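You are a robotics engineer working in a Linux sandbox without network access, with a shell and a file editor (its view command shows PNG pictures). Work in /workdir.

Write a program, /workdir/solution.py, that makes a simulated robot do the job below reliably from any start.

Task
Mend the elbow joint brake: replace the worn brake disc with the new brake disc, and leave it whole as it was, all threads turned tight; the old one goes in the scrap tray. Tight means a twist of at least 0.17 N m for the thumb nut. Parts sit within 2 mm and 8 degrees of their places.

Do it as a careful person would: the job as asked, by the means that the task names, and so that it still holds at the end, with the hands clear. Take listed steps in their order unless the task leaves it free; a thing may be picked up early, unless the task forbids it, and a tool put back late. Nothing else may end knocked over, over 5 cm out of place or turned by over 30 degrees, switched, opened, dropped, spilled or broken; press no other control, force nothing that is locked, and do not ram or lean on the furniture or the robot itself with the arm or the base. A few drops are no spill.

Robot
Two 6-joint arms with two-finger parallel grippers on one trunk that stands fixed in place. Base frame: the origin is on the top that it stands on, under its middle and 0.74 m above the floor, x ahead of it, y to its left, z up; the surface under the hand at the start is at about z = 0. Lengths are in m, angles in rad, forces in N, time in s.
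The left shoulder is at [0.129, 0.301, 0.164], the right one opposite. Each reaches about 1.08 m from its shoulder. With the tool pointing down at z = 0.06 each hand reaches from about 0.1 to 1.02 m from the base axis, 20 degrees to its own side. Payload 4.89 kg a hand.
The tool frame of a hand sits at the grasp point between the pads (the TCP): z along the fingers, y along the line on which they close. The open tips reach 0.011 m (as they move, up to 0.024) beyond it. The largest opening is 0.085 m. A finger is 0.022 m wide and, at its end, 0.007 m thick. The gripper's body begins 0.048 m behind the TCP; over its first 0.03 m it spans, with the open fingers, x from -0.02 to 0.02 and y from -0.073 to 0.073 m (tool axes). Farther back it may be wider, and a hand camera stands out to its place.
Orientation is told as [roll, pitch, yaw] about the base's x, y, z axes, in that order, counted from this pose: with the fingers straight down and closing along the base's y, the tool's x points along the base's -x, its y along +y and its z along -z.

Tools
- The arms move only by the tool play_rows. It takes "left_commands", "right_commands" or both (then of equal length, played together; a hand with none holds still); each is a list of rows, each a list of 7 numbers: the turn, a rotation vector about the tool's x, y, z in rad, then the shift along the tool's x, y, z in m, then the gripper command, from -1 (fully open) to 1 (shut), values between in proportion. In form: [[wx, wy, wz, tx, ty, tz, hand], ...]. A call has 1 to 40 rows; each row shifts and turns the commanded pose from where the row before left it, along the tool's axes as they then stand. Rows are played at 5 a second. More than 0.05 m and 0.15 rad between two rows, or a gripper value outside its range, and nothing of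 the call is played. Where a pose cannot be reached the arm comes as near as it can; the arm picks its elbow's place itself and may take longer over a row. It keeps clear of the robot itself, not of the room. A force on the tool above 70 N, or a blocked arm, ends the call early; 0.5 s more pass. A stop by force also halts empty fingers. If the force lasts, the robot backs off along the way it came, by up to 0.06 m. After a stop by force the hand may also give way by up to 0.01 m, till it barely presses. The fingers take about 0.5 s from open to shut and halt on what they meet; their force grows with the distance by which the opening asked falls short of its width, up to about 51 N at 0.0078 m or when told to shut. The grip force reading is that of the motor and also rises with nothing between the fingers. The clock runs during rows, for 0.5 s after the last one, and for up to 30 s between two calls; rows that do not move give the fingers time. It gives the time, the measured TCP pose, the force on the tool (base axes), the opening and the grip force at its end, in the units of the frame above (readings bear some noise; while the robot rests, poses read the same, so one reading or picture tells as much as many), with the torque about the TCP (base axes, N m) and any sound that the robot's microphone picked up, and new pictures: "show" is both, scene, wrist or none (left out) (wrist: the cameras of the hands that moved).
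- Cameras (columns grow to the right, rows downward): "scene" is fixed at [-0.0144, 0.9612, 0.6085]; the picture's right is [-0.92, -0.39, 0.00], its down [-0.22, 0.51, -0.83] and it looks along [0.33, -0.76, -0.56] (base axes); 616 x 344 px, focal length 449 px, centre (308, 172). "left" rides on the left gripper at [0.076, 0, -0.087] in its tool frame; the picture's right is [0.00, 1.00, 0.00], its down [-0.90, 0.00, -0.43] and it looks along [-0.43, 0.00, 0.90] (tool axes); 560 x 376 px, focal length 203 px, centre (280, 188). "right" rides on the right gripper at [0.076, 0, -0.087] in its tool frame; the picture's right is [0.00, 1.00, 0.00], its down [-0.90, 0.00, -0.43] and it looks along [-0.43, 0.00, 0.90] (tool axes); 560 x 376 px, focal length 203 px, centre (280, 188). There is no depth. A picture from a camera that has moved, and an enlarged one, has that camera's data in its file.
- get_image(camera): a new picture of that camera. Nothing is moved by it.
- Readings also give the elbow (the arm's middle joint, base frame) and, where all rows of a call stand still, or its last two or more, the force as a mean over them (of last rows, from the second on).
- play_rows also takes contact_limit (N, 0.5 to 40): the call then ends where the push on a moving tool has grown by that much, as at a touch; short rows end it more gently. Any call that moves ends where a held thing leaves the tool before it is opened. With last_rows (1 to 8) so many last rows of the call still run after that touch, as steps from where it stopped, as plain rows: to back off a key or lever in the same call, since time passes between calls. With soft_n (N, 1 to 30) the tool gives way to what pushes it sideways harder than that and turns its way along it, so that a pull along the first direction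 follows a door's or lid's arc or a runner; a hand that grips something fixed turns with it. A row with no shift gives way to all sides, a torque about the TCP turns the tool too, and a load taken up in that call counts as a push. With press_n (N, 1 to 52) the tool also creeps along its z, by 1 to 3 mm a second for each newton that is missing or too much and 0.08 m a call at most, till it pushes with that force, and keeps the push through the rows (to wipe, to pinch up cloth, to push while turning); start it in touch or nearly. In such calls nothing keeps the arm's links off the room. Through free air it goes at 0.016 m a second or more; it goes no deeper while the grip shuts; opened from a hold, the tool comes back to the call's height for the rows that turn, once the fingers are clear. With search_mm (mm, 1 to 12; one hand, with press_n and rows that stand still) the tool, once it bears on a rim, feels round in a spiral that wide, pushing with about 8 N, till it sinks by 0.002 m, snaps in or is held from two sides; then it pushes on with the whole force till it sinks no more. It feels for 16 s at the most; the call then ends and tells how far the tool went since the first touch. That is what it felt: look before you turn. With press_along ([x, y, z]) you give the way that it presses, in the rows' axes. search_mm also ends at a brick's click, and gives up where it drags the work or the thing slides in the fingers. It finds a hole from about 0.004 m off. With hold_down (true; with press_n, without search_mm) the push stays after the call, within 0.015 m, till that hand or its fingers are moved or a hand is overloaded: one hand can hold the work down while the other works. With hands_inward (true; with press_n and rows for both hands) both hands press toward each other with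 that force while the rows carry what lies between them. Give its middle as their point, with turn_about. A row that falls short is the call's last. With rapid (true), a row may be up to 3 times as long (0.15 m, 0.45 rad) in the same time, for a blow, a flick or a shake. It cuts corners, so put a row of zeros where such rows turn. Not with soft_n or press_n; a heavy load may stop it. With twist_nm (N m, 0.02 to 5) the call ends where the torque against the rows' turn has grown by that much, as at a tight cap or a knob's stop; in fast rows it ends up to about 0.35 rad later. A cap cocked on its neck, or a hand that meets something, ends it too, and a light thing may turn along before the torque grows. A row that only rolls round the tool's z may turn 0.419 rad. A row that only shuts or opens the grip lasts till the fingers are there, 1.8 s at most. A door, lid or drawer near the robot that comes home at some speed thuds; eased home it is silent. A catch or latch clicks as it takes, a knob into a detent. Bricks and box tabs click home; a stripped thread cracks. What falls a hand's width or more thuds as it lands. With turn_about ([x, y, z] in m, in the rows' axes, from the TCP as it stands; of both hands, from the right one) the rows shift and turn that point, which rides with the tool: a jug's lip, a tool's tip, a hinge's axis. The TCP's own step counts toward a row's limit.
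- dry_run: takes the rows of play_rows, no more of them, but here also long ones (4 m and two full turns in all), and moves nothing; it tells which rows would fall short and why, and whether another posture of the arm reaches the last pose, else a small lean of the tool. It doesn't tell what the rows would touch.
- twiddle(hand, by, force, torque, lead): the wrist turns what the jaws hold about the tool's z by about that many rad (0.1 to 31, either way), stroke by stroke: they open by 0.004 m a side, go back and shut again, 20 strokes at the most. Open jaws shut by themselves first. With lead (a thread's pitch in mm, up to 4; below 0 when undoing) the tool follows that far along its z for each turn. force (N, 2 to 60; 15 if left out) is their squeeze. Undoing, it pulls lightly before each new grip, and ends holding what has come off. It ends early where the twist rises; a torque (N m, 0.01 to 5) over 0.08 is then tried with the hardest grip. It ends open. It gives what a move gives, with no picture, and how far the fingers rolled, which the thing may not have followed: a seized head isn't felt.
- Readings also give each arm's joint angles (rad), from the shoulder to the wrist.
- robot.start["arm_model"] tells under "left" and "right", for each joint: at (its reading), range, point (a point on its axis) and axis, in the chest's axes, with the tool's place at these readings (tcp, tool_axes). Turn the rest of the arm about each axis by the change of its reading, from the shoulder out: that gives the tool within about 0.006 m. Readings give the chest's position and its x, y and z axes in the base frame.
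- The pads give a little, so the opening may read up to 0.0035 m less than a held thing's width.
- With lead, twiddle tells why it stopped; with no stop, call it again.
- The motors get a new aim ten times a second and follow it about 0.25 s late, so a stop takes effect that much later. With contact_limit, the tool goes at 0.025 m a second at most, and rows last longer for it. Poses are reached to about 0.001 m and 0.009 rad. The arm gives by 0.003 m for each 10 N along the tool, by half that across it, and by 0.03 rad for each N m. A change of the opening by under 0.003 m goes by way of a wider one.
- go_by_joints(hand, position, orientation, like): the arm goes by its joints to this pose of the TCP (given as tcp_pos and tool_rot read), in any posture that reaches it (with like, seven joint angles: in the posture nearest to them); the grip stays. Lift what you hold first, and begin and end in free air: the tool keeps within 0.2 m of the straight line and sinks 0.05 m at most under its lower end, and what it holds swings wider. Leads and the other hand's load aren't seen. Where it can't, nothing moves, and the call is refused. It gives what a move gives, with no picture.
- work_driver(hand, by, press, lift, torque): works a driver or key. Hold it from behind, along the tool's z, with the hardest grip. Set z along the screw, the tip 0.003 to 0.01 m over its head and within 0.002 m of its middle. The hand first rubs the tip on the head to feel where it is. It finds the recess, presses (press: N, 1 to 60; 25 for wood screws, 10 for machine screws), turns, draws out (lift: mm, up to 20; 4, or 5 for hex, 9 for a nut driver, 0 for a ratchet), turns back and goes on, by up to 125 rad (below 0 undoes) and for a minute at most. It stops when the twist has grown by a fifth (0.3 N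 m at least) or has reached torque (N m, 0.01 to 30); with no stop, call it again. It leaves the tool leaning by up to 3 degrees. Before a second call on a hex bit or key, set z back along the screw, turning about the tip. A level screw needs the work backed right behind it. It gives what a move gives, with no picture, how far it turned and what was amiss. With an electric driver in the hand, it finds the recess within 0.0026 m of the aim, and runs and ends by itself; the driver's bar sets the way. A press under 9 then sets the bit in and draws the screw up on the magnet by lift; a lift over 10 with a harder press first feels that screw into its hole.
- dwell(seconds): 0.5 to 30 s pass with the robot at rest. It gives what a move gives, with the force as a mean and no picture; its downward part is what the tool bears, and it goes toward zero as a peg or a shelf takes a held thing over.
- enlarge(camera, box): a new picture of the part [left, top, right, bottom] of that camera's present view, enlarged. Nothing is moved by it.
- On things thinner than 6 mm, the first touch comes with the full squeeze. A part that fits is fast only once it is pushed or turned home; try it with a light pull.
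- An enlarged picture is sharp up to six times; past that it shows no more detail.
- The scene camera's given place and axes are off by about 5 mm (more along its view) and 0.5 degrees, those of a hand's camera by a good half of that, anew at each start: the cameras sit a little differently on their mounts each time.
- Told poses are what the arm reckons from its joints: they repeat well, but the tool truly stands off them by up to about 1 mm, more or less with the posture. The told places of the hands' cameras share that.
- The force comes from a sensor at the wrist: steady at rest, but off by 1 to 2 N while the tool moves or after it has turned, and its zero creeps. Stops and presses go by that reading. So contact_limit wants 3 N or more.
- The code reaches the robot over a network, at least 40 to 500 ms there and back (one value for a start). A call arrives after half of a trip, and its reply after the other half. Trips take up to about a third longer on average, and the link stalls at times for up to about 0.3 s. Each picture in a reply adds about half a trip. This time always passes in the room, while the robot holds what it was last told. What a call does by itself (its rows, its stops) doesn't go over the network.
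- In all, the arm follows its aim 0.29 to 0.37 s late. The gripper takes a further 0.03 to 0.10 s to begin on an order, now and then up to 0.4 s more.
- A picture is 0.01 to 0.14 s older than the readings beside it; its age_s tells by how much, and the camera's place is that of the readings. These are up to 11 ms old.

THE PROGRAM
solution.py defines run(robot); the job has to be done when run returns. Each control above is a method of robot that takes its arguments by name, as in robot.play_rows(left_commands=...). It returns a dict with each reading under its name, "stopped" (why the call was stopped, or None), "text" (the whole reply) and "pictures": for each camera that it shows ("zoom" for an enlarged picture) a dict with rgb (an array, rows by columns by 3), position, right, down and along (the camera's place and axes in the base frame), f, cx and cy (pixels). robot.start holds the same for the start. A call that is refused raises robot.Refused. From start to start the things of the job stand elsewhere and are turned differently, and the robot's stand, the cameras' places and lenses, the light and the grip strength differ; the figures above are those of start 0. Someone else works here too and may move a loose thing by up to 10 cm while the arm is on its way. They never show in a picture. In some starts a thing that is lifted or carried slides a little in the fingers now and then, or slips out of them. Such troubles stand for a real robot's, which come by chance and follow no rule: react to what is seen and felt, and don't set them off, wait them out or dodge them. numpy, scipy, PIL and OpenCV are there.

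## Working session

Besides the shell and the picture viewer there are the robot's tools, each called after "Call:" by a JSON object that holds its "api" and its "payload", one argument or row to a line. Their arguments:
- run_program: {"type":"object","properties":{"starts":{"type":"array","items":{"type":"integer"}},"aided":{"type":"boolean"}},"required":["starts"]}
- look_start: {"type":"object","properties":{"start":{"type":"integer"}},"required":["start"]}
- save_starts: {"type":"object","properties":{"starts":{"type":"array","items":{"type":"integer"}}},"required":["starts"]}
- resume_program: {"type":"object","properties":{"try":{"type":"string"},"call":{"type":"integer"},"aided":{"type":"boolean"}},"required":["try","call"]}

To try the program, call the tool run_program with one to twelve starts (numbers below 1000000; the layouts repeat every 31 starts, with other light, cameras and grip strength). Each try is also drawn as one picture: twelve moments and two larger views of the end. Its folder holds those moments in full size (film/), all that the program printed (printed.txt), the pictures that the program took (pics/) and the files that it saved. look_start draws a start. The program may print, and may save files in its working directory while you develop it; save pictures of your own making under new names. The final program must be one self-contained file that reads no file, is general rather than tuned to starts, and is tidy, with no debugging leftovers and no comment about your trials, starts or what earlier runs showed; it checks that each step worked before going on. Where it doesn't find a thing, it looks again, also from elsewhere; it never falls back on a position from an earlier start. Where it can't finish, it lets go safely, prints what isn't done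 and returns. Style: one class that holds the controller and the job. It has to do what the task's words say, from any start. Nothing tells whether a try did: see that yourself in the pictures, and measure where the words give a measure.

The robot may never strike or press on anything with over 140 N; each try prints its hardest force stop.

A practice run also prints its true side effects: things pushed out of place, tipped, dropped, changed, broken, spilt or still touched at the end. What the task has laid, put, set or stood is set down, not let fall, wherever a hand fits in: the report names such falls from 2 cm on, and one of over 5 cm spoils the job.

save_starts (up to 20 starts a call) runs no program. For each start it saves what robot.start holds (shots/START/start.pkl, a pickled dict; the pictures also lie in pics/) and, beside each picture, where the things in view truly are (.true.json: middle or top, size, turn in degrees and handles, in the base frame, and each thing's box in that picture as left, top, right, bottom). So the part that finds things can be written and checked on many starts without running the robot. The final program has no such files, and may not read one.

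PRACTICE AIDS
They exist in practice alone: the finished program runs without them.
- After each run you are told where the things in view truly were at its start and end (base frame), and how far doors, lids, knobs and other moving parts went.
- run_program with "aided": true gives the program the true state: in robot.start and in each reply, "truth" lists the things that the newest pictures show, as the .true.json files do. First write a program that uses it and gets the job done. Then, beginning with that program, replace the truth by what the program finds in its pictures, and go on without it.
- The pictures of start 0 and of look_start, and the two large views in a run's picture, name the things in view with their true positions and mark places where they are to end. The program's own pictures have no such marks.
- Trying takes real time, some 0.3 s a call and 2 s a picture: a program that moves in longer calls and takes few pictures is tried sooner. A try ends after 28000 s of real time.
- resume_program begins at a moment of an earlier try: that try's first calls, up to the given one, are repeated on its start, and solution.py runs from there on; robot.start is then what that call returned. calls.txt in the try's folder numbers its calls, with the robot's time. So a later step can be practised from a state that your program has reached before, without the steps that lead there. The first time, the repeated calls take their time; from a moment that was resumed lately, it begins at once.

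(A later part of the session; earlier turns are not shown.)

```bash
        discs = np.array([(0, finger, -0.02, 0.012), (0, -finger, -0.02, 0.012),
                          (0, 0.053, 0.03, 0.022), (0, -0.053, 0.03, 0.022),
                          (-0.076, 0, 0.06, 0.035), (0, 0, 0.1, 0.055), (0, 0, 0.22, 0.07)])
        points = self.placed(discs[:, :3], poses)
        points[..., 2] -= np.outer(np.sin(self.tilt(poses)), discs[:, 3])
        return (self.gap(points, part) - discs[:, 3]).min(axis=1)

    def choose(self, poses, part, cost=0.0):
        """The hand pose with enough room and the least cost that the arm can reach, if any."""
        roll = abs(self.roll(poses))
        cost = cost + 0.01 * roll + 5 * np.maximum(0.025 - self.room(poses, part), 0)
        for failed in self.mishap_poses:
            alike = abs(self.wrap(poses[:, 5] - failed[5])) < 0.4
            cost = cost + (self.apart(poses, failed) < 0.05) * (0.1 + 0.2 * alike)
        order = [k for k in np.argsort(cost) if roll[k] < self.ROLL_RANGE]
        return next((poses[k] for k in order[:24] if self.can_reach(poses[k])), None)

    def is_other(self, place, part):
        """Whether another part is known to stand at this place."""
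        return any(self.apart(place, other.pose) < 0.01 and abs(place[2] - other.pose[2]) < 0.02
                   for other in self.parts if other is not part and part is not self.tray)

    def find(self, part):
        """Look for a loose part: first standing near its last place, then lying anywhere."""
        self.use('right')
        if part.lost or not self.find_standing(part, self.views_of(part.pose), 0.2):
            if part is self.tray:
                found = self.find_standing(part, [*self.VIEWPOINTS, *self.MORE_VIEWPOINTS], 0.5)
            else:
                found = self.find_lying(part)
            if not found:
                raise self.Mishap(f'the {part.name} is not to be seen')
        part.lost = False

    def find_standing(self, part, viewpoints, span):
        for viewpoint in viewpoints:
            pictures = self.look_from([viewpoint])
            places = self.candidates(part, pictures, part.pose, span, [part.pose[2]]) if pictures else []
            for place, _ in places[:3]:
                if not self.is_other(place, part):
                    pose, share = self.fit_upright(self.picture(place, part), part,
                                                   place + part.pose[5] * self.YAW)
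                    if share > 0.5:
                        part.pose = pose
                        return True
        return False

    def find_lying(self, part):
        tried = []
        for viewpoints in (self.views_of(part.pose), self.VIEWPOINTS, self.MORE_VIEWPOINTS):
            pictures = self.look_from(viewpoints)
            if not pictures:
                continue
            places = (self.candidates(part, pictures, part.pose, 0.5, [0])
                      + self.candidates(part, pictures, self.joint, 0.09, np.arange(0.02, 0.1, 0.01)))
            for place, _ in sorted(places, key=lambda entry: -entry[1])[:4]:
                if self.is_other(place, part) or any(self.apart(place, old) < 0.006 for old in tried):
                    continue
                tried.append(place)
                close_ups = self.look_from(self.views_of(place), place, part, 0.025)
                if len(close_ups) < 2:
                    continue
                floors = np.arange(max(place[2] - 0.03, -0.004), place[2] + 0.03, 0.003)
                for closer, _ in self.candidates(part, close_ups, place, part.radius + 0.04, floors)[:1]:
                    pose, share = self.fit_any_way(close_ups, part, closer)
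                    if share > 0.45 and not self.is_other(pose, part):
                        on_mat = self.tilt(pose) < 0.08 and pose[2] < 0.002
                        part.pose = pose * (self.X + self.Y + self.YAW) if on_mat else pose
                        return True
        return False

    def inspect(self, part, guess):
        """A close look at a part that should stand at the guess."""
        pose, share = self.fit_upright(self.picture(guess, part), part, guess, 0.004)
        if share < 0.45:
            raise self.Mishap(f'the {part.name} is not where it was expected')
        return pose

    # ---------------------------------------------------------------- handling

    def seat_of(self, part):
        """The pose of a part on the joint."""
        pose = self.at_height(self.joint, part.seat)
        if part in self.nuts:
            return self.compose(pose, part.side * self.STUD_RADIUS * self.X)
        return pose

    def stands_free(self, part):
        return not part.mounted and self.tilt(part.pose) == 0

    def grips(self, part):
        """Hand poses from which the fingers close across the part, and a cost for each."""
        if self.tilt(part.pose) < 0.7:
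            if part is self.magnet or (part.mounted and part is self.worn_disc):
                yaws = np.add.outer((0, np.pi), (0, -0.5, 0.5)).ravel()
                cost = 0.06 * abs(self.wrap(yaws, np.pi))
            else:
                yaws, cost = np.arange(12) * np.pi / 6, 0.0
            poses = self.compose(part.pose, part.grip * self.Z + np.outer(yaws, self.YAW))
        else:
            x, y, z = self.frame(part.pose).apply((0, 0, 1))
            turns = np.arange(12) * np.pi / 6 if z < -0.98 else np.array([0, np.pi])
            cost = 0.0 if z < -0.98 else 0.1 * turns
            held_at = self.compose(part.pose, (part.height - 0.005) * self.Z) * (1, 1, 1, 0, 0, 0)
            poses = self.compose(held_at + np.outer(np.arctan2(-y, -x) + turns, self.YAW),
                                 self.LEAN_RANGE[0] * self.LEAN_Y, (self.FINGER_TIP - 0.006) * self.Z)
        corners = np.array([(x * self.FINGER_EDGE, y * (part.opening / 2 + 0.007), -self.FINGER_TIP)
                            for x in (-1, 1) for y in (-1, 1)])
        too_low = self.heights(part, part.pose)[0] + 0.0015 - self.placed(corners, poses)[..., 2].min(axis=1)
        too_low = np.maximum(too_low, 0)
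        return poses + np.outer(too_low, self.Z), cost + 20 * too_low

    def grasp(self, part, hands):
        """Close the first of the hands that can get at the part on it."""
        for hand in hands:
            self.use(hand)
            self.arm.opening = part.opening
            poses, cost = self.grips(part)
            goal = self.choose(poses, part, cost)
            if goal is not None:
                break
        else:
            raise self.Mishap(f'no hand can get at the {part.name}')
        self.travel(self.compose(goal, 0.035 * self.Z))
        if self.hand == 'right' and self.stands_free(part):
            before, part.pose = part.pose, self.inspect(part, part.pose)
            goal = goal + (part.pose - before) * (self.X + self.Y)
        self.go_down(goal, part)
        self.close_on(part)

    def go_down(self, goal, part):
        """Bring the open fingers down round a part."""
        self.settle(self.compose(goal, 0.03 * self.Z))
        if self.feel_way(goal, 6):
            if self.tool()[2] > goal[2] + 0.003:
                raise self.Mishap(f'the fingers met something on the way to the {part.name}')
            self.rise(0.001)

    def close_on(self, part):
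        self.set_fingers(0.0)
        if abs(self.reading('grip_width') - part.width) > 0.003:
            raise self.Mishap(f'the fingers did not close on the {part.name}')
        self.held = part
        part.in_hand = self.compose(self.invert(self.tool()), part.pose) * (1 - self.Y)

    def lift(self):
        """Draw the held part slowly off what it rests on."""
        part = self.held
        on_joint = self.apart(part.pose, self.joint) < self.brake.radius
        height = self.safe_height() if on_joint else self.arm.aim[2] + 0.012
        part.mounted = False
        if self.feel_way(self.at_height(self.arm.aim, height), 30):
            self.held = None
            self.set_fingers(part.opening)
            part.mounted, part.pose = True, self.seat_of(part)
            raise self.Mishap(f'the {part.name} does not come off')

    def release(self):
        part, self.held = self.held, None
        part.pose = self.compose(self.tool(), part.in_hand)
        self.set_fingers(part.opening)
        self.rise(0.035)

    def set_down(self, goal, floor=0.0):
        """Set the held part down gently; the goal is the hand's pose when it touches."""
        part = self.held
        self.travel(goal + 0.012 * self.Z)
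        if self.feel_way(goal - 0.012 * self.Z, 4) and self.tool()[2] > goal[2] + 0.0065:
            raise self.Mishap(f'something lies under the {part.name}')
        self.release()
        part.lost = self.tilt(part.pose) > 0.5
        if not part.lost:
            part.pose = self.at_height(part.pose * (self.X + self.Y + self.YAW), floor)

    def park(self):
        """Set the held part on clear mat near the joint, as upright as the hand can lean it."""
        part = self.held
        x, _, z = self.frame(part.in_hand).apply((0, 0, 1))
        lean = np.clip(-self.wrap(np.arctan2(x, z) + 0.8) + 0.8, *self.LEAN_RANGE) * self.LEAN_Y
        attitude = self.compose(lean, part.in_hand)
        hand = lean - np.r_[attitude[:2], self.heights(part, attitude)[0], 0, 0, 0]
        rolls = np.arange(-3, 4) * np.pi / 4 if abs(lean[4]) < 0.2 else (-np.pi / 2, np.pi / 2)
        x, y, roll = (grid.ravel() for grid in np.meshgrid(*[np.arange(-0.26, 0.27, 0.02)] * 2, rolls))
        places = self.joint * (self.X + self.Y) + np.outer(x, self.X) + np.outer(y, self.Y)
        places[:, 5] = self.polar(places)[2] + roll
        gap = self.gap(places, part) - part.radius
        usable = (gap > 0.005) & self.in_reach(places, 'right', 0.04) & self.in_reach(places, 'left', 0.02)
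        cost = self.apart(places, self.joint) + 3 * np.maximum(0.045 - gap, 0)
        goal = self.choose(self.compose(places[usable], hand), part, cost[usable]) if usable.any() else None
        if goal is None:
            raise self.Mishap(f'there is no free place for the {part.name}')
        self.set_down(goal)

    def make_ready(self, part, hand):
        """See to it that a loose part stands upright on the bench, where this hand can take it."""
        for _ in range(5):
            self.find(part)
            if self.stands_free(part) and self.in_reach(part.pose, hand):
                return
            self.grasp(part, ('right', 'left'))
            self.lift()
            self.park()
        raise self.Mishap(f'the {part.name} does not stay upright')

    def see_in_hand(self):
        """How the held part sits in the fingers, as the camera tells it."""
        part, tool = self.held, self.tool()
        guess = self.compose(tool, part.in_hand)
        cos, sin = np.cos(tool[5]), np.sin(tool[5])
        freedoms = [(0.006 * (cos * self.X + sin * self.Y), 8), (0.007 * self.Z, 7),
                    (0.12 * (cos * self.LEAN_Y - sin * self.LEAN_X), 2),
                    (0.001 * (cos * self.Y - sin * self.X), 0)]
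        if part.period:
            freedoms.append((0.1 * self.YAW, 1))
        x, y, _ = self.placed(part.edges[0], part.in_hand[None])[0].T
        in_sight = (abs(y) < part.width / 2 - 0.001) | (x < -0.015)
        pose, share = self.fit([(self.picture(guess, part), part.edges[:, in_sight])], guess, freedoms)
        if share < 0.4:
            self.park()
            raise self.Mishap(f'the {part.name} sits badly in the fingers')
        return self.compose(self.invert(tool), pose)

    def bias_in_hand(self):
        """The camera's misjudgement of distance and lean, while the held part is still on the bench."""
        seen, known = self.see_in_hand(), self.held.in_hand
        ray = known[:3] + (0, 0, self.held.height) - self.arm.camera['position']
        return np.r_[ray * (seen[2] - known[2]) / ray[2], (seen - known)[3:5], 0]

    # ---------------------------------------------------------------- threads

    def regrip(self, nut, roll, lift):
        """Grip the nut anew with the wrist at this roll, the nut so far above its seat."""
        nut.pose = self.seat_of(nut) + lift * self.Z
        if abs(roll - self.roll(self.arm.aim)) > 0.1:
            self.twist(roll - self.roll(self.arm.aim))
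        self.settle(self.rolled(nut.pose, roll, nut.pose[2] + nut.grip))
        self.close_on(nut)

    def ease_grip(self, nut):
        self.held = None
        self.set_fingers(nut.width + 0.009)

    def come_to(self, nut, roll):
        """Bring the open fingers round a nut that is on its thread."""
        self.use('right')
        goal = self.rolled(nut.pose, roll, nut.pose[2] + nut.grip)
        self.arm.opening = nut.opening
        self.travel(goal + 0.035 * self.Z)
        self.go_down(goal, nut)

    def on_thread(self):
        """Pull lightly on the held nut and feel whether the thread keeps it down."""
        before = self.tool()[2]
        self.rise(0.004, 0.002)
        if self.tool()[2] - before > 0.0025:
            return False
        self.rise(-0.004)
        return True

    def unscrew(self, nut):
        """Turn the nut off its stud, and end holding it."""
        lead = self.THREAD_PITCH * self.ROLL_RANGE / np.pi
        self.come_to(nut, -self.ROLL_RANGE)
        for count in range(12):
            self.regrip(nut, -self.ROLL_RANGE, min(count * lead, self.THREAD_LENGTH))
            self.twist(2 * self.ROLL_RANGE, lead)
            if not self.on_thread():
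                return
            self.ease_grip(nut)
        raise self.Mishap(f'the {nut.name} does not come off its thread')

    def start_thread(self, nut):
        """Turn the held nut about its own axis on the stud's tip till the thread has it."""
        step = self.compose(nut.in_hand, -0.14 * self.YAW, self.invert(nut.in_hand))
        self.play([step] * 38, press_n=4)
        if not self.on_thread():
            raise self.Mishap(f'the {nut.name} has not taken the thread')

    def turn_on(self, nut, angle, lift):
        """One stroke clockwise with the hardest grip; tell the twist that it ended with."""
        self.regrip(nut, angle / 2, lift)
        self.twist(-angle, -self.THREAD_PITCH * angle / (2 * np.pi))
        loaded = self.reading('torque')[2]
        self.ease_grip(nut)
        return loaded - self.reading('torque')[2]

    def screw_down(self, nut):
        """Turn the nut on till the pads slip on it, and measure that twist a few times."""
        lead = self.THREAD_PITCH * self.ROLL_RANGE / np.pi
        for count in range(1, 13):
            lift = max(self.THREAD_LENGTH - count * lead, 0)
            if self.turn_on(nut, 2 * self.ROLL_RANGE, lift) > 0.7 * self.TIGHT:
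                if np.mean([self.turn_on(nut, 0.8, lift) for _ in range(3)]) > self.TIGHT:
                    return
        raise self.Mishap(f'the {nut.name} does not get tight')

    # ---------------------------------------------------------------- the job

    def measure_joint(self, part, views):
        """Look at the joint from several sides; this also trues the camera."""
        self.use('right')
        guess = self.joint if part is self.brake else part.pose
        pictures = self.look_from([self.rolled(guess, *view) for view in views], guess, part)
        if len(pictures) < 2:
            raise self.Mishap('the joint is out of reach')
        self.joint = self.at_height(self.calibrate(part, pictures, guess), 0)
        for other in self.parts:
            if other.mounted:
                other.pose = self.seat_of(other)

    def remove(self, part):
        """Take a part off the joint and stand it on the bench."""
        if part.mounted and not self.held:
            if part in self.nuts:
                self.unscrew(part)
            else:
                self.grasp(part, ('right',))
        if self.held:
            self.lift()
            self.park()
        if part.lost:
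            self.make_ready(part, 'right')

    def over_tray(self, leans):
        """A hand pose that puts the worn disc on the tray's floor, leaning outward if it must."""
        disc, heading = self.worn_disc, self.polar(self.tray.pose)[2]
        outward = np.sin(heading) * self.LEAN_X - np.cos(heading) * self.LEAN_Y
        for lean in leans:
            floor = self.at_height(self.tray.pose * (1 - self.YAW), self.tray.floor + disc.radius * abs(lean))
            places = floor + lean * outward + np.outer(heading + np.arange(-1, 2) * np.pi / 2, self.YAW)
            goal = self.choose(self.compose(places, disc.grip * self.Z), disc)
            if goal is not None:
                return goal
        return None

    def scrap(self):
        """Put the worn disc in the tray, with whichever hand reaches it, and see it lie there."""
        disc, leans = self.worn_disc, {'right': (0, 0.1, 0.2), 'left': (0, -0.15, -0.3)}
        for _ in range(4):
            if self.held:
                self.park()
            dropped = disc.lost
            if not disc.mounted:
                self.find(disc)
            self.find(self.tray)
            if self.apart(disc.pose, self.tray.pose) < 0.035 and not dropped:
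                return
            hand = 'left' if self.over_tray(leans['right']) is None else 'right'
            if not disc.mounted:
                self.make_ready(disc, hand)
            self.grasp(disc, (hand,))
            self.lift()
            goal = self.over_tray(leans[hand])
            if goal is None:
                raise self.Mishap('the scrap tray is out of reach')
            self.set_down(goal, self.tray.floor)
        raise self.Mishap('the worn disc does not come to lie in the scrap tray')

    def measure_shaft(self):
        self.use('right')
        self.arm.opening = self.WIDE_OPEN
        self.travel(self.rolled(self.joint, 0, 0.125))
        self.shaft.pose = self.inspect(self.shaft, self.joint)

    def line_up(self, part):
        """The seat of the held part, turned so that it fits and the fingers pass the studs."""
        seat = self.seat_of(part)
        if not part.period:
            roll = self.ROLL_RANGE - 0.1 if part in self.nuts else 0
            return self.rolled(seat, roll + part.in_hand[5], part.seat)
        if part is self.new_disc:
            seat[5] = self.shaft.pose[5]
        seats = seat + np.outer(np.arange(round(2 * np.pi / part.period)) * part.period, self.YAW)
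        hands = self.compose(seats, self.invert(part.in_hand))
        return seats[np.argmin(abs(self.wrap(hands[:, 5] - self.joint[5], np.pi)) + 0.1 * abs(self.roll(hands)))]

    def put_on(self, part):
        """Carry a loose part to the joint and lower it till it bears; tell the hand's pose when home."""
        if self.held:
            self.park()
        self.make_ready(part, 'right')
        self.grasp(part, ('right',))
        bias = self.bias_in_hand()
        self.lift()
        seat = self.line_up(part)
        self.travel(self.at_height(self.compose(seat, self.invert(part.in_hand)), self.safe_height()))
        part.in_hand = self.see_in_hand() - bias
        home = self.compose(seat, self.invert(part.in_hand))
        self.settle(home + (self.BRAKE_HEIGHT + 0.005 - part.seat) * self.Z)
        self.feel_way(home - 0.004 * self.Z, 4 if part in self.nuts else 10)
        return home

    def mount(self, part):
        """Fit the disc, the magnet or the cover, and see that it sits on its seat."""
        home = self.put_on(part)
        if self.tool()[2] < home[2] + 0.008:
            self.feel_way(home - 0.008 * self.Z, 25 if part is self.cover else 10)
        if self.tool()[2] > home[2] + 0.002:
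            self.lift()
            raise self.Mishap(f'the {part.name} does not go on')
        self.release()
        part.lost = True
        self.check_seat(part)
        part.mounted, part.lost, part.pose = True, False, self.seat_of(part)

    def fasten(self, nut):
        """Screw a nut on and tighten it."""
        if nut.mounted:
            self.come_to(nut, self.ROLL_RANGE)
        else:
            home = self.put_on(nut)
            if self.tool()[2] > home[2] + self.THREAD_LENGTH + 0.0025:
                raise self.Mishap(f'the {nut.name} does not go on its stud')
            self.start_thread(nut)
            nut.mounted, nut.pose = True, self.seat_of(nut)
            self.ease_grip(nut)
        self.screw_down(nut)
        self.set_fingers(nut.opening)
        self.rise(0.035)
        self.check_seat(nut)

    def check_seat(self, part):
        seat = self.seat_of(part)
        if self.apart(self.inspect(part, seat), seat) > 0.0015:
            raise self.Mishap(f'the {part.name} is off its seat')

    def attempt(self, step, *arguments):
        """Do a step, going over it again after a mishap."""
        for tries_left in reversed(range(4)):
            try:
                return step(*arguments)
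            except self.Mishap as mishap:
                print(f'{step.__name__}: {mishap}')
                if not tries_left:
                    raise
                self.mishap_poses.append(self.tool())
                if not self.held:
                    self.set_fingers(self.reading('grip_width') + 0.012)

    def steps(self):
        yield 'look over the bench', self.survey
        yield 'find the cover', self.measure_joint, self.cover, ((-2.1, 0.19), (0, 0.19), (2.1, 0.19))
        yield 'take off the cover', self.remove, self.cover
        yield 'find the brake', self.measure_joint, self.brake, (
            (0, 0.22), (-2.6, 0.17), (-2.6, 0.135), (-0.9, 0.135), (0.9, 0.135), (2.6, 0.135))
        for part in (*self.nuts, self.magnet):
            yield f'take off the {part.name}', self.remove, part
        yield 'put the worn disc in the scrap tray', self.scrap
        yield 'find the shaft', self.measure_shaft
        for part in (self.new_disc, self.magnet):
            yield f'fit the {part.name}', self.mount, part
        for nut in self.nuts:
            yield f'screw on the {nut.name}', self.fasten, nut
        yield 'fit the cover', self.mount, self.cover

    def let_go(self):
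        """Leave nothing in the hand, and take it clear of the work."""
        if self.held:
            try:
                self.park()
            except self.Mishap:
                if self.held:
                    self.feel_way(self.at_height(self.arm.aim, 0.01), 4)
                    self.release()
        self.withdraw()

    def run(self):
        steps = list(self.steps())
        try:
            while steps:
                self.attempt(*steps[0][1:])
                steps.pop(0)
        except (self.Mishap, self.robot.Refused) as trouble:
            print(f'Stopped: {trouble}. Not done: ' + '; '.join(step[0] for step in steps))
        try:
            self.attempt(self.let_go)
        except (self.Mishap, self.robot.Refused) as trouble:
            print(f'Not done: take the hands clear ({trouble})')


def run(robot):
    BrakeRepair(robot).run()
E
cat > tools/dbg.py <<'E'


import pickle, traceback, time, os, re
class Dbg(BrakeRepair):
    LOG=None
    def log(s,*a):
        if Dbg.LOG is None: Dbg.LOG=open('log.txt','w')
        print(*a,file=Dbg.LOG); Dbg.LOG.flush()
    n=0
    def who(s,k=2):
        return '/'.join([f.name for f in traceback.extract_stack()[:-2] if f.name not in('run','attempt','<module>','play','wrapped','fit_upright','fit','look_from','feel_way','call','picture')][-k:])
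    def call(s,control,**a):
        r=super().call(control,**a); s.n+=1
        if control in('play_rows','twiddle'):
            h=s.hand; rows=np.array(a.get(h+'_commands',[[0]*7])); o=' '.join(f'{k[:5]}={v}' for k,v in a.items() if 'commands' not in k)
            ex=[re.sub(r'\(\w+ hand\): |; the commanded pose.*|the force on the tool changed by as much as was asked','',l)[:150] for l in r['text'].split('\n') if not l.startswith(('left_','right_','chest','time_s','right joints allow','left joints allow'))]
            t=s.tool(); f=lambda v,d:','.join(f'{x:.{d}f}' for x in v)
            s.log(f" {s.n} t{r['time_s']:.0f} {h[0]} {s.who()} n{len(rows)} {o} p={f(t[:3]*1000,1)} r={f(t[3:],3)} F={f(r[h+'_force'],0)} Tz={r[h+'_torque'][2]} w={r[h+'_grip_width']*1000:.1f}",*ex)
        return r
    def can_reach(s,g):
        s.n+=1; r=super().can_reach(g)
        if not r: s.log('   unreachable',np.round(g,3).tolist())
        return r
    def picture(s,pose=None,part=None,*a):
        p=super().picture(pose,part,*a); p['part']=part; p['n']=s.n; s.pics.append({**{k:v for k,v in p.items() if k not in('tones','colour','slopes','part')},'name':part and part.name,'pose':pose,'err':s.camera_error.copy(),'mat':s.mat_colour,'tool':s.tool(),'truth':s.readings.get('truth'),'who':s.who(1),'held':s.held and s.held.name,'in_hand':s.held and s.held.in_hand})
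        return p
    def true(s,part,pose):
        key={'cover':'cover','magnet':'magnet','worn disc':'worn','new disc':'new brake','scrap tray':'scrap tray'}.get(part.name,'nut' if 'nut' in part.name else 'zzz')
        T=[t for t in s.readings.get('truth') or [] if key in t['name'] and 'centre' in t]
        return min(T,key=lambda t:np.hypot(*(np.array(t['centre'][:2])-pose[:2]))) if T else None
    def truth(s,part,pose):
        t=s.true(part,pose)
        return f"TRUE {t['centre']} y{t.get('yaw')} t{t.get('tilt')} {t.get('foot_top_z')}" if t else ''
    def overlay(s,picture,edges,pose,text,name):
        im=picture['rgb'].copy()
        for u in s.outline(picture,edges,pose[None])[0][0]:
            if abs(u).max()<3000: cv2.circle(im,tuple(int(x) for x in np.round(u*16)),16,(255,0,255),-1,cv2.LINE_AA,4)
        cv2.putText(im,text,(4,18),0,.6,(255,0,0),2)
        cv2.imwrite(f"fit_{picture['n']:04d}_{name}.jpg",im[...,::-1])
    def fit(s,sights,guess,freedoms):
        pose,share=super().fit(sights,guess,freedoms)
        picture,edges=sights[0]; part=picture.get('part')
        if part is not None and len(sights)==1:
            who=s.who(1)
            s.log(f"   FIT {picture['n']} {who} {part.name} {np.round(pose[:3]*1000,1).tolist()} {np.round(np.degrees(pose[3:]),1).tolist()} d={np.round((pose-guess)[:3]*1000,1).tolist()} share {share:.2f}",s.truth(part,pose))
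            s.overlay(picture,edges,pose,f"{picture['n']} {who} {part.name} {share:.2f}",who)
        return pose,share
    def fit_any_way(s,pictures,part,place):
        t=time.process_time(); pose,share=super().fit_any_way(pictures,part,place); mid=s.compose(pose,part.height/2*s.Z)
        s.log(f"   ANY {pictures[0]['n']} {part.name} from {np.round(place[:3]*1000).tolist()} mid {np.round(mid[:3]*1000,1).tolist()} tilt {np.degrees(s.tilt(pose)):.0f} share {share:.2f} {time.process_time()-t:.1f}s",s.truth(part,mid))
        for p in pictures: s.overlay(p,s.rims_in_sight(p,part,pose),pose,f"{p['n']} any {part.name} {share:.2f}",'any')
        return pose,share
    def calibrate(s,part,pictures,guess):
        p=super().calibrate(part,pictures,guess); s.log('   CAL',part.name,np.round(p*1000,2).tolist(),np.round(s.camera_error*1000,2).tolist()); return p
    def see_in_hand(s):
        was=s.held.in_hand.copy(); seen=super().see_in_hand()
        s.log('   INHAND',s.held.name,'was',np.round(was[:3]*1000,2).tolist(),np.round(np.degrees(was[3:]),1).tolist(),'seen',np.round(seen[:3]*1000,2).tolist(),np.round(np.degrees(seen[3:]),1).tolist()); return seen
    def turn_on(s,nut,angle,lift):
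        r=super().turn_on(nut,angle,lift); s.log(f'   TWIST {r:.2f}',s.truth(nut,nut.pose)); return r
    def attempt(s,step,*a):
        s.log('STEP',step.__name__,[getattr(x,'name','') for x in a],'call',s.n)
        s.save(s.n)
        def wrapped(*a):
            s.save(s.n)
            try: return step(*a)
            except s.Mishap as e: s.log('MISHAP call',s.n,e); raise
        wrapped.__name__=step.__name__
        r=super().attempt(wrapped,*a); s.done+=1; return r
    done=0
    def save(s,n):
        st={k:v for k,v in s.__dict__.items() if k not in('robot','readings','pics','states')}
        s.states[n]=pickle.dumps(st)
    def steps(s): return list(super().steps())[s.done:]
def start(robot,resume=None):
    if resume:
        run_,n=resume; st=pickle.loads(pickle.load(open(f'/workdir/runs/{run_}/states.pkl','rb'))[n])
        d=Dbg.__new__(Dbg); d.robot=robot; d.readings=dict(robot.start); d.describe_parts()
        new={k:v for k,v in d.__dict__.items() if isinstance(v,SimpleNamespace)}; newnuts=d.nuts
        d.__dict__.update(st)
        for old,fresh in [(st[k],v) for k,v in new.items()]+list(zip(st['nuts'],newnuts)):
            old.__dict__.update({k:v for k,v in fresh.__dict__.items() if k not in('pose','mounted','lost','in_hand') or k not in old.__dict__})
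    else: d=Dbg(robot)
    d.pics=[]; d.states={}
    return d
def finish(d):
    d.save(d.n); pickle.dump(d.pics,open('pics.pkl','wb')); pickle.dump(d.states,open('states.pkl','wb'))
RESUME=None
def run(robot):
    d=start(robot,RESUME)
    try: d.run()
    finally: finish(d)
E
cat src/main.py tools/dbg.py > solution.py; python -c "
import sys; sys.path[:0]=['tools','src']
from off import *
b=BrakeRepair(Fake(0)); print(b.hand,b.arm.aim); s=b.path([b.around_base(.45,2.55,.4)]); print(len(s),b.compose(b.arm.aim,*s),b.around_base(.45,2.55,.4)); print(b.commands(s[:1]),b.commands([b.YAW*.41+b.Z*.001]),b.safe_height())
print(b.nuts[0] in b.nuts, b.cover in b.nuts, b.nuts[1] in b.nuts)
"
```

```text
left [0.4523 0.4926 0.3343 0.     0.002  0.    ]
24 [-3.13624091e-01  6.70757673e-01  4.00000000e-01  1.07423755e-19
  1.01156439e-18  2.85003700e+00] [-0.31362409  0.67075767  0.4         0.          0.          2.850037  ]
{'left_commands': [[4.939100770762152e-06, -8.323573160804312e-05, -0.1185384184296937, 0.007041367190680103, 0.03886727257048117, -0.0027234227218507767, -1.0]]} {'left_commands': [[-0.0, 0.0, -0.41, -0.0, 0.0, -0.001, -1.0]]} 0.134
True False True
```

```bash
cd /workdir && ls && wc -l src/main.py tools/*.py && sed -n 1,420p src/main.py
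```

```text
pics
runs
shots
solution.py
src
start0
tools
v
 1127 src/main.py
   59 tools/base.py
   29 tools/cal1.py
   35 tools/col.py
   91 tools/dbg.py
   56 tools/dim1.py
   17 tools/e1.py
   32 tools/e2.py
   10 tools/lay.py
   14 tools/mont.py
   11 tools/off.py
    8 tools/pp.py
   12 tools/t1.py
   21 tools/t2.py
    9 tools/t3.py
   41 tools/vis.py
 1572 total
"""Mend the elbow joint brake: swap the worn disc for the new one and close the joint again.

A pose is six numbers in the base frame: x, y, z, the lean as a rotation vector about x and y,
and the yaw. A part's pose is that of the middle of its foot. A hand's pose is that of its TCP,
without lean when the fingers point straight down; they close along its y, and its camera is on
its -x side. The right hand looks and works; the left one carries what is beyond its reach.
Lengths are in m, angles in rad.
"""
from types import SimpleNamespace

import cv2
import numpy as np
from scipy.optimize import least_squares
from scipy.spatial.transform import Rotation


class BrakeRepair:
    """The controller of the two arms, their eyes, and the steps of the job."""

    class Mishap(Exception):
        """A step went wrong; it may be tried again."""

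    X, Y, Z, LEAN_X, LEAN_Y, YAW = np.eye(6)
    TOOL_SIGNS = np.array([-1.0, 1.0, -1.0])    # hand axes to tool axes
    WRIST_OFFSET = 0.133                        # of the tool from the plane of its arm
    ROLL_RANGE = 2.9                            # of the wrist, to either side
    LEAN_RANGE = (-0.35, 0.96)                  # near the bench: camera down, camera up
    REACH = (0.21, 0.87)                        # from an arm's base, with the tool upright
    WIDE_OPEN = 0.085
    FINGER_TIP, FINGER_EDGE = 0.024, 0.011      # beyond the TCP, beside it
    BRAKE_HEIGHT = 0.098                        # of the joint without its cover
    STUD_RADIUS = 0.036                         # from the joint's axis
    THREAD_PITCH, THREAD_LENGTH = 0.001, 0.006
    TIGHT = 0.17                                # N m
    CELL, LAYER = 0.005, 0.02                   # of the map of the bench
    BENCH = (np.arange(-0.05, 0.75, CELL), np.arange(-0.3, 0.8, CELL))
    VIEWPOINTS = np.array([(0.30, 0.02, 0.32, 0, 0, 1.57), (0.38, 0.18, 0.30, 0, 0, 3.14),
                           (0.27, 0.31, 0.27, 0, 0, 1.57), (0.17, 0.25, 0.32, 0, 0, 0.0),
                           (0.20, 0.30, 0.28, 0, 0, -1.2)])
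    MORE_VIEWPOINTS = np.array([(0.42, 0.10, 0.36, 0, 0, 0.6), (0.24, 0.12, 0.36, 0, 0, 2.8),
                                (0.36, 0.26, 0.30, 0, 0, 2.2)])

    def __init__(self, robot):
        self.robot = robot
        self.readings = dict(robot.start)
        self.arms = {}
        for self.hand in ('right', 'left'):
            self.arms[self.hand] = self.describe_arm()
        self.camera_error = np.zeros(6)
        self.mat_colour = None
        self.held = None
        self.map = None
        self.joint = None
        self.mishap_poses = []
        self.describe_parts()

    # ---------------------------------------------------------------- what things look like

    def describe_arm(self):
        """Where the present arm stands, and how its camera sits on the hand."""
        start = self.robot.start
        picture, tool = start['pictures'][self.hand], self.tool()
        to_hand = self.frame(tool).inv()
        return SimpleNamespace(
            base=np.add(start['chest position'], start['arm_model'][self.hand]['point'][0])[:2],
            side=1 if self.hand == 'left' else -1, aim=tool, opening=self.WIDE_OPEN, picture=picture,
            camera={'position': to_hand.apply(picture['position'] - tool[:3]),
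                    **{axis: to_hand.apply(picture[axis]) for axis in ('right', 'down', 'along')}})

    def describe_parts(self):
        """Sizes, grips and looks of the parts.

        rings: tone, inner and outer radius, height. body: cylinders as radius, bottom, top.
        edges: those seen from above. rims: the round edges, from whichever side.
        """
        def part(name, **features):
            return SimpleNamespace(**{'name': name, 'pose': None, 'mounted': True, 'lost': False,
                                      'period': 0, 'in_hand': None, 'steepest': 0.8, **features})

        def rims(*circles):
            return np.hstack([self.circle(radius, height, 32) for radius, height in circles])

        def nut(name, side):
            return part(name, side=side, seat=0.0823, height=0.0145, radius=0.0115, grip=0.027,
                        width=0.0228, opening=0.038, steepest=np.pi,
                        rings=(('brass', 0.004, 0.010, 0.0145), ('cool', 0.018, 0.024, 0.007)),
                        body=((0.011, 0.0045, 0.0145), (0.007, 0.0, 0.0045)),
                        edges=np.hstack([self.circle(0.011, 0.0145, 48),
                                         self.circle(0.00413, 0.0145, 24)]),
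                        rims=rims((0.011, 0.0145), (0.011, 0.0045), (0.007, 0.0),
                                  (0.00413, 0.0145), (0.00413, 0.0)))

        def disc(name, tone, around, mounted):
            return part(name, mounted=mounted, seat=0.0497, height=0.016, radius=0.028,
                        grip=0.034, width=0.0281, opening=0.046, period=np.pi / 3,
                        rings=((tone, 0.017, 0.026, 0.007), ('cool', 0.0, 0.012, 0.016),
                               (around, 0.032, 0.040, 0.004)),
                        body=((0.0279, 0.0, 0.0072), (0.0138, 0.0072, 0.016)),
                        edges=np.hstack([self.circle(0.0279, 0.0072, 48),
                                         self.circle(0.0138, 0.016, 24),
                                         self.hexagon(0.01845, 0.016), self.hexagon(0.0164, 0.015)]),
                        rims=rims((0.0279, 0.0072), (0.0279, 0.0), (0.0138, 0.016), (0.0138, 0.0072)))

        self.cover = part('cover', seat=0.044, height=0.078, radius=0.0525, grip=0.087,
                          width=0.0355, opening=0.06, steepest=1.7,
                          rings=(('grey', 0.0, 0.046, 0.06), ('mat', 0.058, 0.068, 0.06)),
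                          body=((0.0514, 0.0, 0.0596), (0.018, 0.0596, 0.0766)),
                          edges=np.hstack([self.circle(0.0514, 0.0596, 96),
                                           self.circle(0.018, 0.0766, 24)]),
                          rims=rims((0.0514, 0.0596), (0.0525, 0.0), (0.018, 0.0766)))
        coil = np.hstack([self.circle(0.02505, 0.0238, 48), self.circle(0.01786, 0.0238, 36)])
        ears = np.hstack([self.circle(0.0038, 0.0232, 16, self.STUD_RADIUS),
                          self.line((0.032, 0.009), (0.042, 0.009), 0.0232),
                          self.line((0.032, -0.009), (0.042, -0.009), 0.0232),
                          self.line((0.046, -0.005), (0.046, 0.005), 0.0232)])
        self.magnet = part('magnet', seat=0.0582, height=0.024, radius=0.047, grip=0.027,
                           width=0.0576, opening=0.078, period=np.pi,
                           rings=(('warm', 0.019, 0.024, 0.024), ('cool', 0.0, 0.015, 0.024),
                                  ('cool', 0.027, 0.032, 0.024)),
                           body=((0.029, 0.0, 0.0238),),
                           edges=np.hstack([coil, ears, ears * (-1, -1, 1)]),
                           rims=rims((0.02505, 0.0238), (0.01786, 0.0238), (0.029, 0.0)))
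        self.nuts = (nut('first thumb nut', 1), nut('second thumb nut', -1))
        self.worn_disc = disc('worn disc', 'dark', 'light', True)
        self.new_disc = disc('new disc', 'warm', 'cool', False)
        rim = np.hstack([self.line((-0.045, 0.05), (0.045, 0.05), 0.022, 16),
                         self.line((0.055, -0.04), (0.055, 0.04), 0.022, 16)])
        self.tray = part('scrap tray', mounted=False, height=0.022, floor=0.004, radius=0.07,
                         period=np.pi, steepest=0,
                         rings=(('red', 0.0, 0.05, 0.012), ('cool', 0.08, 0.09, 0.012)),
                         edges=np.hstack([rim, rim * (-1, -1, 1)]))
        self.shaft = part('shaft', radius=0.02, height=0.065, period=np.pi / 3,
                          edges=np.hstack([self.hexagon(0.013, 0.0645), self.hexagon(0.016, 0.0626)]))
        on_stud = self.nuts[0].edges + (self.STUD_RADIUS, 0, self.nuts[0].seat)
        self.brake = part('brake', radius=0.055, height=0.09, period=np.pi,
                          edges=np.hstack([coil + (0, 0, self.magnet.seat), on_stud,
                                           on_stud * (-1, -1, 1)]))
        self.parts = (self.cover, *self.nuts, self.magnet, self.worn_disc, self.new_disc)

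    @staticmethod
    def circle(radius, height, count, x=0.0):
        """Edges are points, each paired with one a little farther along."""
        angles = np.linspace(0, 2 * np.pi, count, endpoint=False) + [[0], [0.01]]
        return np.stack([x + radius * np.cos(angles), radius * np.sin(angles),
                         np.full_like(angles, height)], axis=-1)

    @staticmethod
    def line(start, end, height, count=6):
        points = np.linspace((*start, height), (*end, height), count)
        return np.stack([points, points + 0.01 * (points[1] - points[0])])

    @classmethod
    def hexagon(cls, across_flats, height):
        flat = cls.line((across_flats / 2, -0.22 * across_flats),
                        (across_flats / 2, 0.22 * across_flats), height)
        return np.hstack([flat @ Rotation.from_euler('z', k * np.pi / 3).as_matrix()
                          for k in range(6)])

    # ---------------------------------------------------------------- geometry

    @staticmethod
    def wrap(angle, period=2 * np.pi):
        return (angle + period / 2) % period - period / 2

    @staticmethod
    def frame(pose):
        return (Rotation.from_rotvec(pose[..., 3:] * (1, 1, 0))
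                * Rotation.from_rotvec(pose[..., 3:] * (0, 0, 1)))

    @staticmethod
    def pose_of(position, frame):
        _, _, z, w = np.moveaxis(frame.as_quat(), -1, 0)
        yaw = np.multiply.outer(2 * np.arctan2(z * np.copysign(1, w), abs(w)), (0, 0, 1))
        lean = (frame * Rotation.from_rotvec(-yaw)).as_rotvec() * (1, 1, 0)
        return np.concatenate(np.broadcast_arrays(position, lean + yaw), axis=-1)

    def compose(self, outer, *inners):
        for inner in inners:
            frame = self.frame(outer)
            outer = self.pose_of(outer[..., :3] + frame.apply(inner[..., :3]), frame * self.frame(inner))
        return outer

    def invert(self, pose):
        frame = self.frame(pose).inv()
        return self.pose_of(-frame.apply(pose[..., :3]), frame)

    def placed(self, points, poses):
        """The points of a thing at each of the poses."""
        return (np.einsum('nij,...mj->...nmi', self.frame(poses).as_matrix(), points)
                + poses[:, None, :3])

    def at_height(self, pose, height):
        return pose * (1 - self.Z) + height * self.Z

    @staticmethod
    def apart(one, other):
        return np.linalg.norm(one[..., :2] - other[..., :2], axis=-1)

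    @staticmethod
    def tilt(pose):
        return np.linalg.norm(pose[..., 3:5], axis=-1)

    def heights(self, part, pose):
        """The lowest and the highest point of a part at a pose."""
        heights = self.placed(part.rims[0], pose[None])[..., 2]
        return heights.min(), heights.max()

    def polar(self, pose):
        """Distance and bearing from the arm's base, and the yaw at mid-range of the wrist."""
        x, y = np.moveaxis(pose[..., :2] - self.arm.base, -1, 0)
        distance, bearing = np.hypot(x, y), np.arctan2(y, x)
        offset = np.arcsin(np.minimum(self.WRIST_OFFSET / np.maximum(distance, 1e-6), 1))
        return distance, bearing, bearing + self.arm.side * offset

    def roll(self, pose):
        return self.wrap(pose[..., 5] - self.polar(pose)[2])

    def rolled(self, pose, roll, height):
        """The upright hand pose over a place, with the wrist so far from mid-range."""
        return np.array([*pose[:2], height, 0, 0, self.polar(pose)[2] + roll])

    def around_base(self, distance, bearing, height):
        place = self.arm.base + distance * np.array([np.cos(bearing), np.sin(bearing)])
        return self.rolled(place, 0, height)

    def in_reach(self, pose, hand, margin=0.0):
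        distance = self.apart(pose, self.arms[hand].base)
        return (self.REACH[0] + margin <= distance) & (distance <= self.REACH[1] - margin)

    # ---------------------------------------------------------------- controller

    @property
    def arm(self):
        return self.arms[self.hand]

    def reading(self, name):
        return np.array(self.readings[f'{self.hand}_{name}'])

    def tool(self):
        return self.pose_of(self.reading('tcp_pos'),
                            Rotation.from_euler('xyz', self.reading('tool_rot')))

    def call(self, control, **arguments):
        reply = getattr(self.robot, control)(**arguments)
        self.readings.update(reply)
        return reply

    def commands(self, steps):
        """Rows for steps, each a pose as seen from the one before."""
        steps = np.array(steps)
        rows = np.c_[self.frame(steps).as_rotvec() * self.TOOL_SIGNS, steps[:, :3] * self.TOOL_SIGNS,
                     np.full(len(steps), 1 - 2 * self.arm.opening / self.WIDE_OPEN)]
        return {f'{self.hand}_commands': rows.tolist()}

    def play(self, steps, **options):
        """Make the steps; tell whether the touch given in the options ended them."""
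        for first in range(0, len(steps), 40):
            batch = steps[first:first + 40]
            reply = self.call('play_rows', **self.commands(batch), **options)
            stop = reply['stopped'] or ('out of reach' if 'out of reach' in reply['text'] else '')
            self.arm.aim = self.tool() if stop or 'press_n' in options \
                else self.compose(self.arm.aim, *batch)
            if self.held and ('left the tool' in stop
                              or self.reading('grip_width') < self.held.width - 0.009):
                part, self.held = self.held, None
                part.pose, part.lost = self.compose(self.tool(), part.in_hand), True
                raise self.Mishap(f'the {part.name} slipped out of the fingers')
            if reply['stopped'] and 'contact_limit' in options:
                return True
            if stop:
                raise self.Mishap(f'the {self.hand} arm fell short of its pose: {stop}')
        return False

    def path(self, waypoints, pace=0.045, turn=0.145):
        """Steps through the waypoints, in arcs round the arm's base."""
        path, start = [], self.arm.aim
        for goal in waypoints:
            ends = [(*self.polar(pose)[:2], *pose[2:5], self.roll(pose)) for pose in (start, goal)]
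            for count in range(1, 200):
                poses = np.linspace(*ends, count + 1)
                poses[:, :2] = self.arm.base + poses[:, :1] * np.c_[np.cos(poses[:, 1]),
                                                                    np.sin(poses[:, 1])]
                poses[:, 5] += self.polar(poses)[2]
                steps = self.compose(self.invert(poses[:-1]), poses[1:])
                if (self.frame(steps).magnitude().max() <= turn
                        and np.linalg.norm(steps[:, :3], axis=1).max() <= pace):
                    break
            path += list(steps)
            start = goal
        return path

    def safe_height(self):
        """The least height at which the hand and its load pass over everything on the bench."""
        tops = [self.heights(part, part.pose)[1] for part in self.parts
                if part.pose is not None and part is not self.held]
        hanging = self.held.grip + 0.007 if self.held else self.FINGER_TIP + 0.012
        return max(self.BRAKE_HEIGHT, *tops, 0) + hanging

    def route(self, goal):
        """Waypoints from here to the goal, or to the safe height over it."""
        here, height = self.arm.aim, self.safe_height()
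        up = [self.at_height(here, height)] if here[2] < height - 0.001 else []
        return [*up, self.at_height(goal, max(goal[2], height))]

    def travel(self, goal):
        """Go to the goal over the things on the bench, feeling the way down among them."""
        route = self.route(goal)
        self.play(self.path(route, 0.025 if self.held else 0.045))
        if goal[2] < route[-1][2] and self.feel_way(goal, 8):
            raise self.Mishap(f'the {self.hand} hand met something on its way down')

    def feel_way(self, goal, force):
        """Go slowly to the goal; tell whether a touch of this force came first."""
        return self.play(self.path([goal], 0.004), contact_limit=force)

    def can_reach(self, goal):
        steps = self.path([*self.route(goal), goal], 0.15, 0.6)
        return 'fall short' not in self.robot.dry_run(**self.commands(steps))['text']

    def settle(self, goal):
        """Go to a goal close by, and make up for a pose that reads off."""
        for _ in range(3):
            self.play(self.path([goal], 0.01))
            error = self.compose(self.invert(self.arm.aim), self.tool())
            if np.hypot(*error[:2]) < 0.0008 and abs(error[2]) < 0.0012 and abs(error[3:]).max() < 0.011:
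                return
            self.arm.aim = self.compose(self.arm.aim, 0.6 * error)

    def rise(self, distance, pace=0.015):
        self.play(self.path([self.arm.aim + distance * self.Z], pace))

    def twist(self, angle, rise=0.0):
        """Roll the tool anticlockwise as seen from above, rising evenly as it goes."""
        count = int(np.ceil(abs(angle) / 0.41))
        self.play([(angle * self.YAW + rise * self.Z) / count] * count)

    def set_fingers(self, opening):
        self.arm.opening = min(opening, self.WIDE_OPEN)
        self.play([np.zeros(6)])

    def use(self, hand):
        """Let this hand work; the other arm makes room first."""
        if hand == self.hand:
            return
        self.withdraw()
        self.hand = hand
        if hand == 'left':
            self.play(self.path([self.around_base(0.28, 0.3, 0.38)]))

    def withdraw(self):
        """Take the working hand up and away from the work."""
        if self.hand == 'right':
            self.travel(self.around_base(0.48, 0.8, 0.35))
        else:
            distance, bearing, _ = self.polar(self.arm.aim)
            self.travel(self.around_base(max(distance, 0.28), bearing, 0.4))
            self.play(self.path([self.around_base(0.45, 2.55, 0.4)]))

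    # ---------------------------------------------------------------- pictures

    def picture(self, pose=None, part=None, margin=0.008):
        """A picture of the hand's camera: all it sees, or enlarged round a part at a pose."""
        if part is None:
            picture = dict(self.call('get_image', camera=self.hand)['pictures'][self.hand])
        else:
            reply = self.call('enlarge', camera=self.hand, box=self.box(pose, part, margin))
            picture = dict(reply['pictures']['zoom'])
        logs = np.log(cv2.GaussianBlur(picture['rgb'].astype(np.float32), (0, 0), 0.7) + 8)
        if part is None:
            green = (2 * logs[..., 1] - logs[..., 0] - logs[..., 2] > 0.16) & (logs[..., 1] > 4)
            if green.mean() > 0.05 or self.mat_colour is None:
                self.mat_colour = np.median(logs[green] if green.any() else logs[0], axis=0)
        logs -= self.mat_colour
        red, blue = logs[..., 0] - logs[..., 1], logs[..., 2] - logs[..., 1]
        light, warmth = logs.mean(axis=-1), red - blue
        mat = (red + blue < 0.12) & (abs(warmth) < 0.15) & (light > -0.6)
        grey = ~mat & (abs(warmth) < 0.12) & (red < 0.25)
        dark = ~mat & (abs(warmth) < 0.25) & (light < -0.25)
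        picture['tones'] = {'mat': mat, 'grey': grey & (light > -0.25), 'dark': dark,
                            'light': ~dark, 'warm': warmth > 0.22, 'cool': warmth < 0.22,
                            'brass': (warmth > 0.1) & (red < 0.45) & ~mat,
                            'red': (red > 0.28) & (blue > -0.13)}
        picture['colour'], picture['slopes'] = np.dstack([1.5 * red, 1.5 * blue, light]), {}
        return picture

    def box(self, pose, part, margin):
        """The part of the camera's view that holds a part at this pose."""
        tool = self.tool()
        view = {**self.arm.picture,
                **{key: self.frame(tool).apply(value) for key, value in self.arm.camera.items()}}
        view['position'] = view['position'] + tool[:3]
        pixels = self.project(view, self.circle(part.radius + margin, part.height, 16)[0] + pose[:3])
        size = np.array(view['rgb'].shape[1::-1])
        half = np.clip((np.ptp(pixels, axis=0) / size).max(), 1 / 6, 1) * size / 2
        middle = np.clip((pixels.min(axis=0) + pixels.max(axis=0)) / 2, half, size - half)
        return [int(round(value)) for value in (*(middle - half), *(middle + half))]

    def project(self, picture, points, error=None):
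        """Pixels of points in the base frame, allowing for the camera's error on its mount."""
        error = self.camera_error if error is None else error
        axes = np.array([picture['right'], picture['down'], picture['along']]).T
        seen = ((points - picture['position']) @ axes - error[:3]) \
            @ Rotation.from_rotvec(error[3:]).as_matrix()
        return (picture['f'] * seen[..., :2] / np.maximum(seen[..., 2:], 1e-3)
                + (picture['cx'] - 0.5, picture['cy'] - 0.5))

    @staticmethod
    def sample(image, pixels, border=cv2.BORDER_CONSTANT):
        return cv2.remap(np.asarray(image, np.float32), np.clip(pixels, -9, 9999).astype(np.float32),
                         None, cv2.INTER_LINEAR, borderMode=border)

    def outline(self, picture, edges, poses, error=None):
        """Pixels of the edges at each of the poses, and the directions across them."""
        pixels, ahead = self.project(picture, self.placed(edges, poses), error)
        along = ahead - pixels
        along /= np.linalg.norm(along, axis=-1, keepdims=True) + 1e-12
        return pixels, along[..., ::-1] * (-1, 1)

    def snap(self, picture, edges, pose, reach):
        """The sharpest change of colour within so many pixels across each edge point."""
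```

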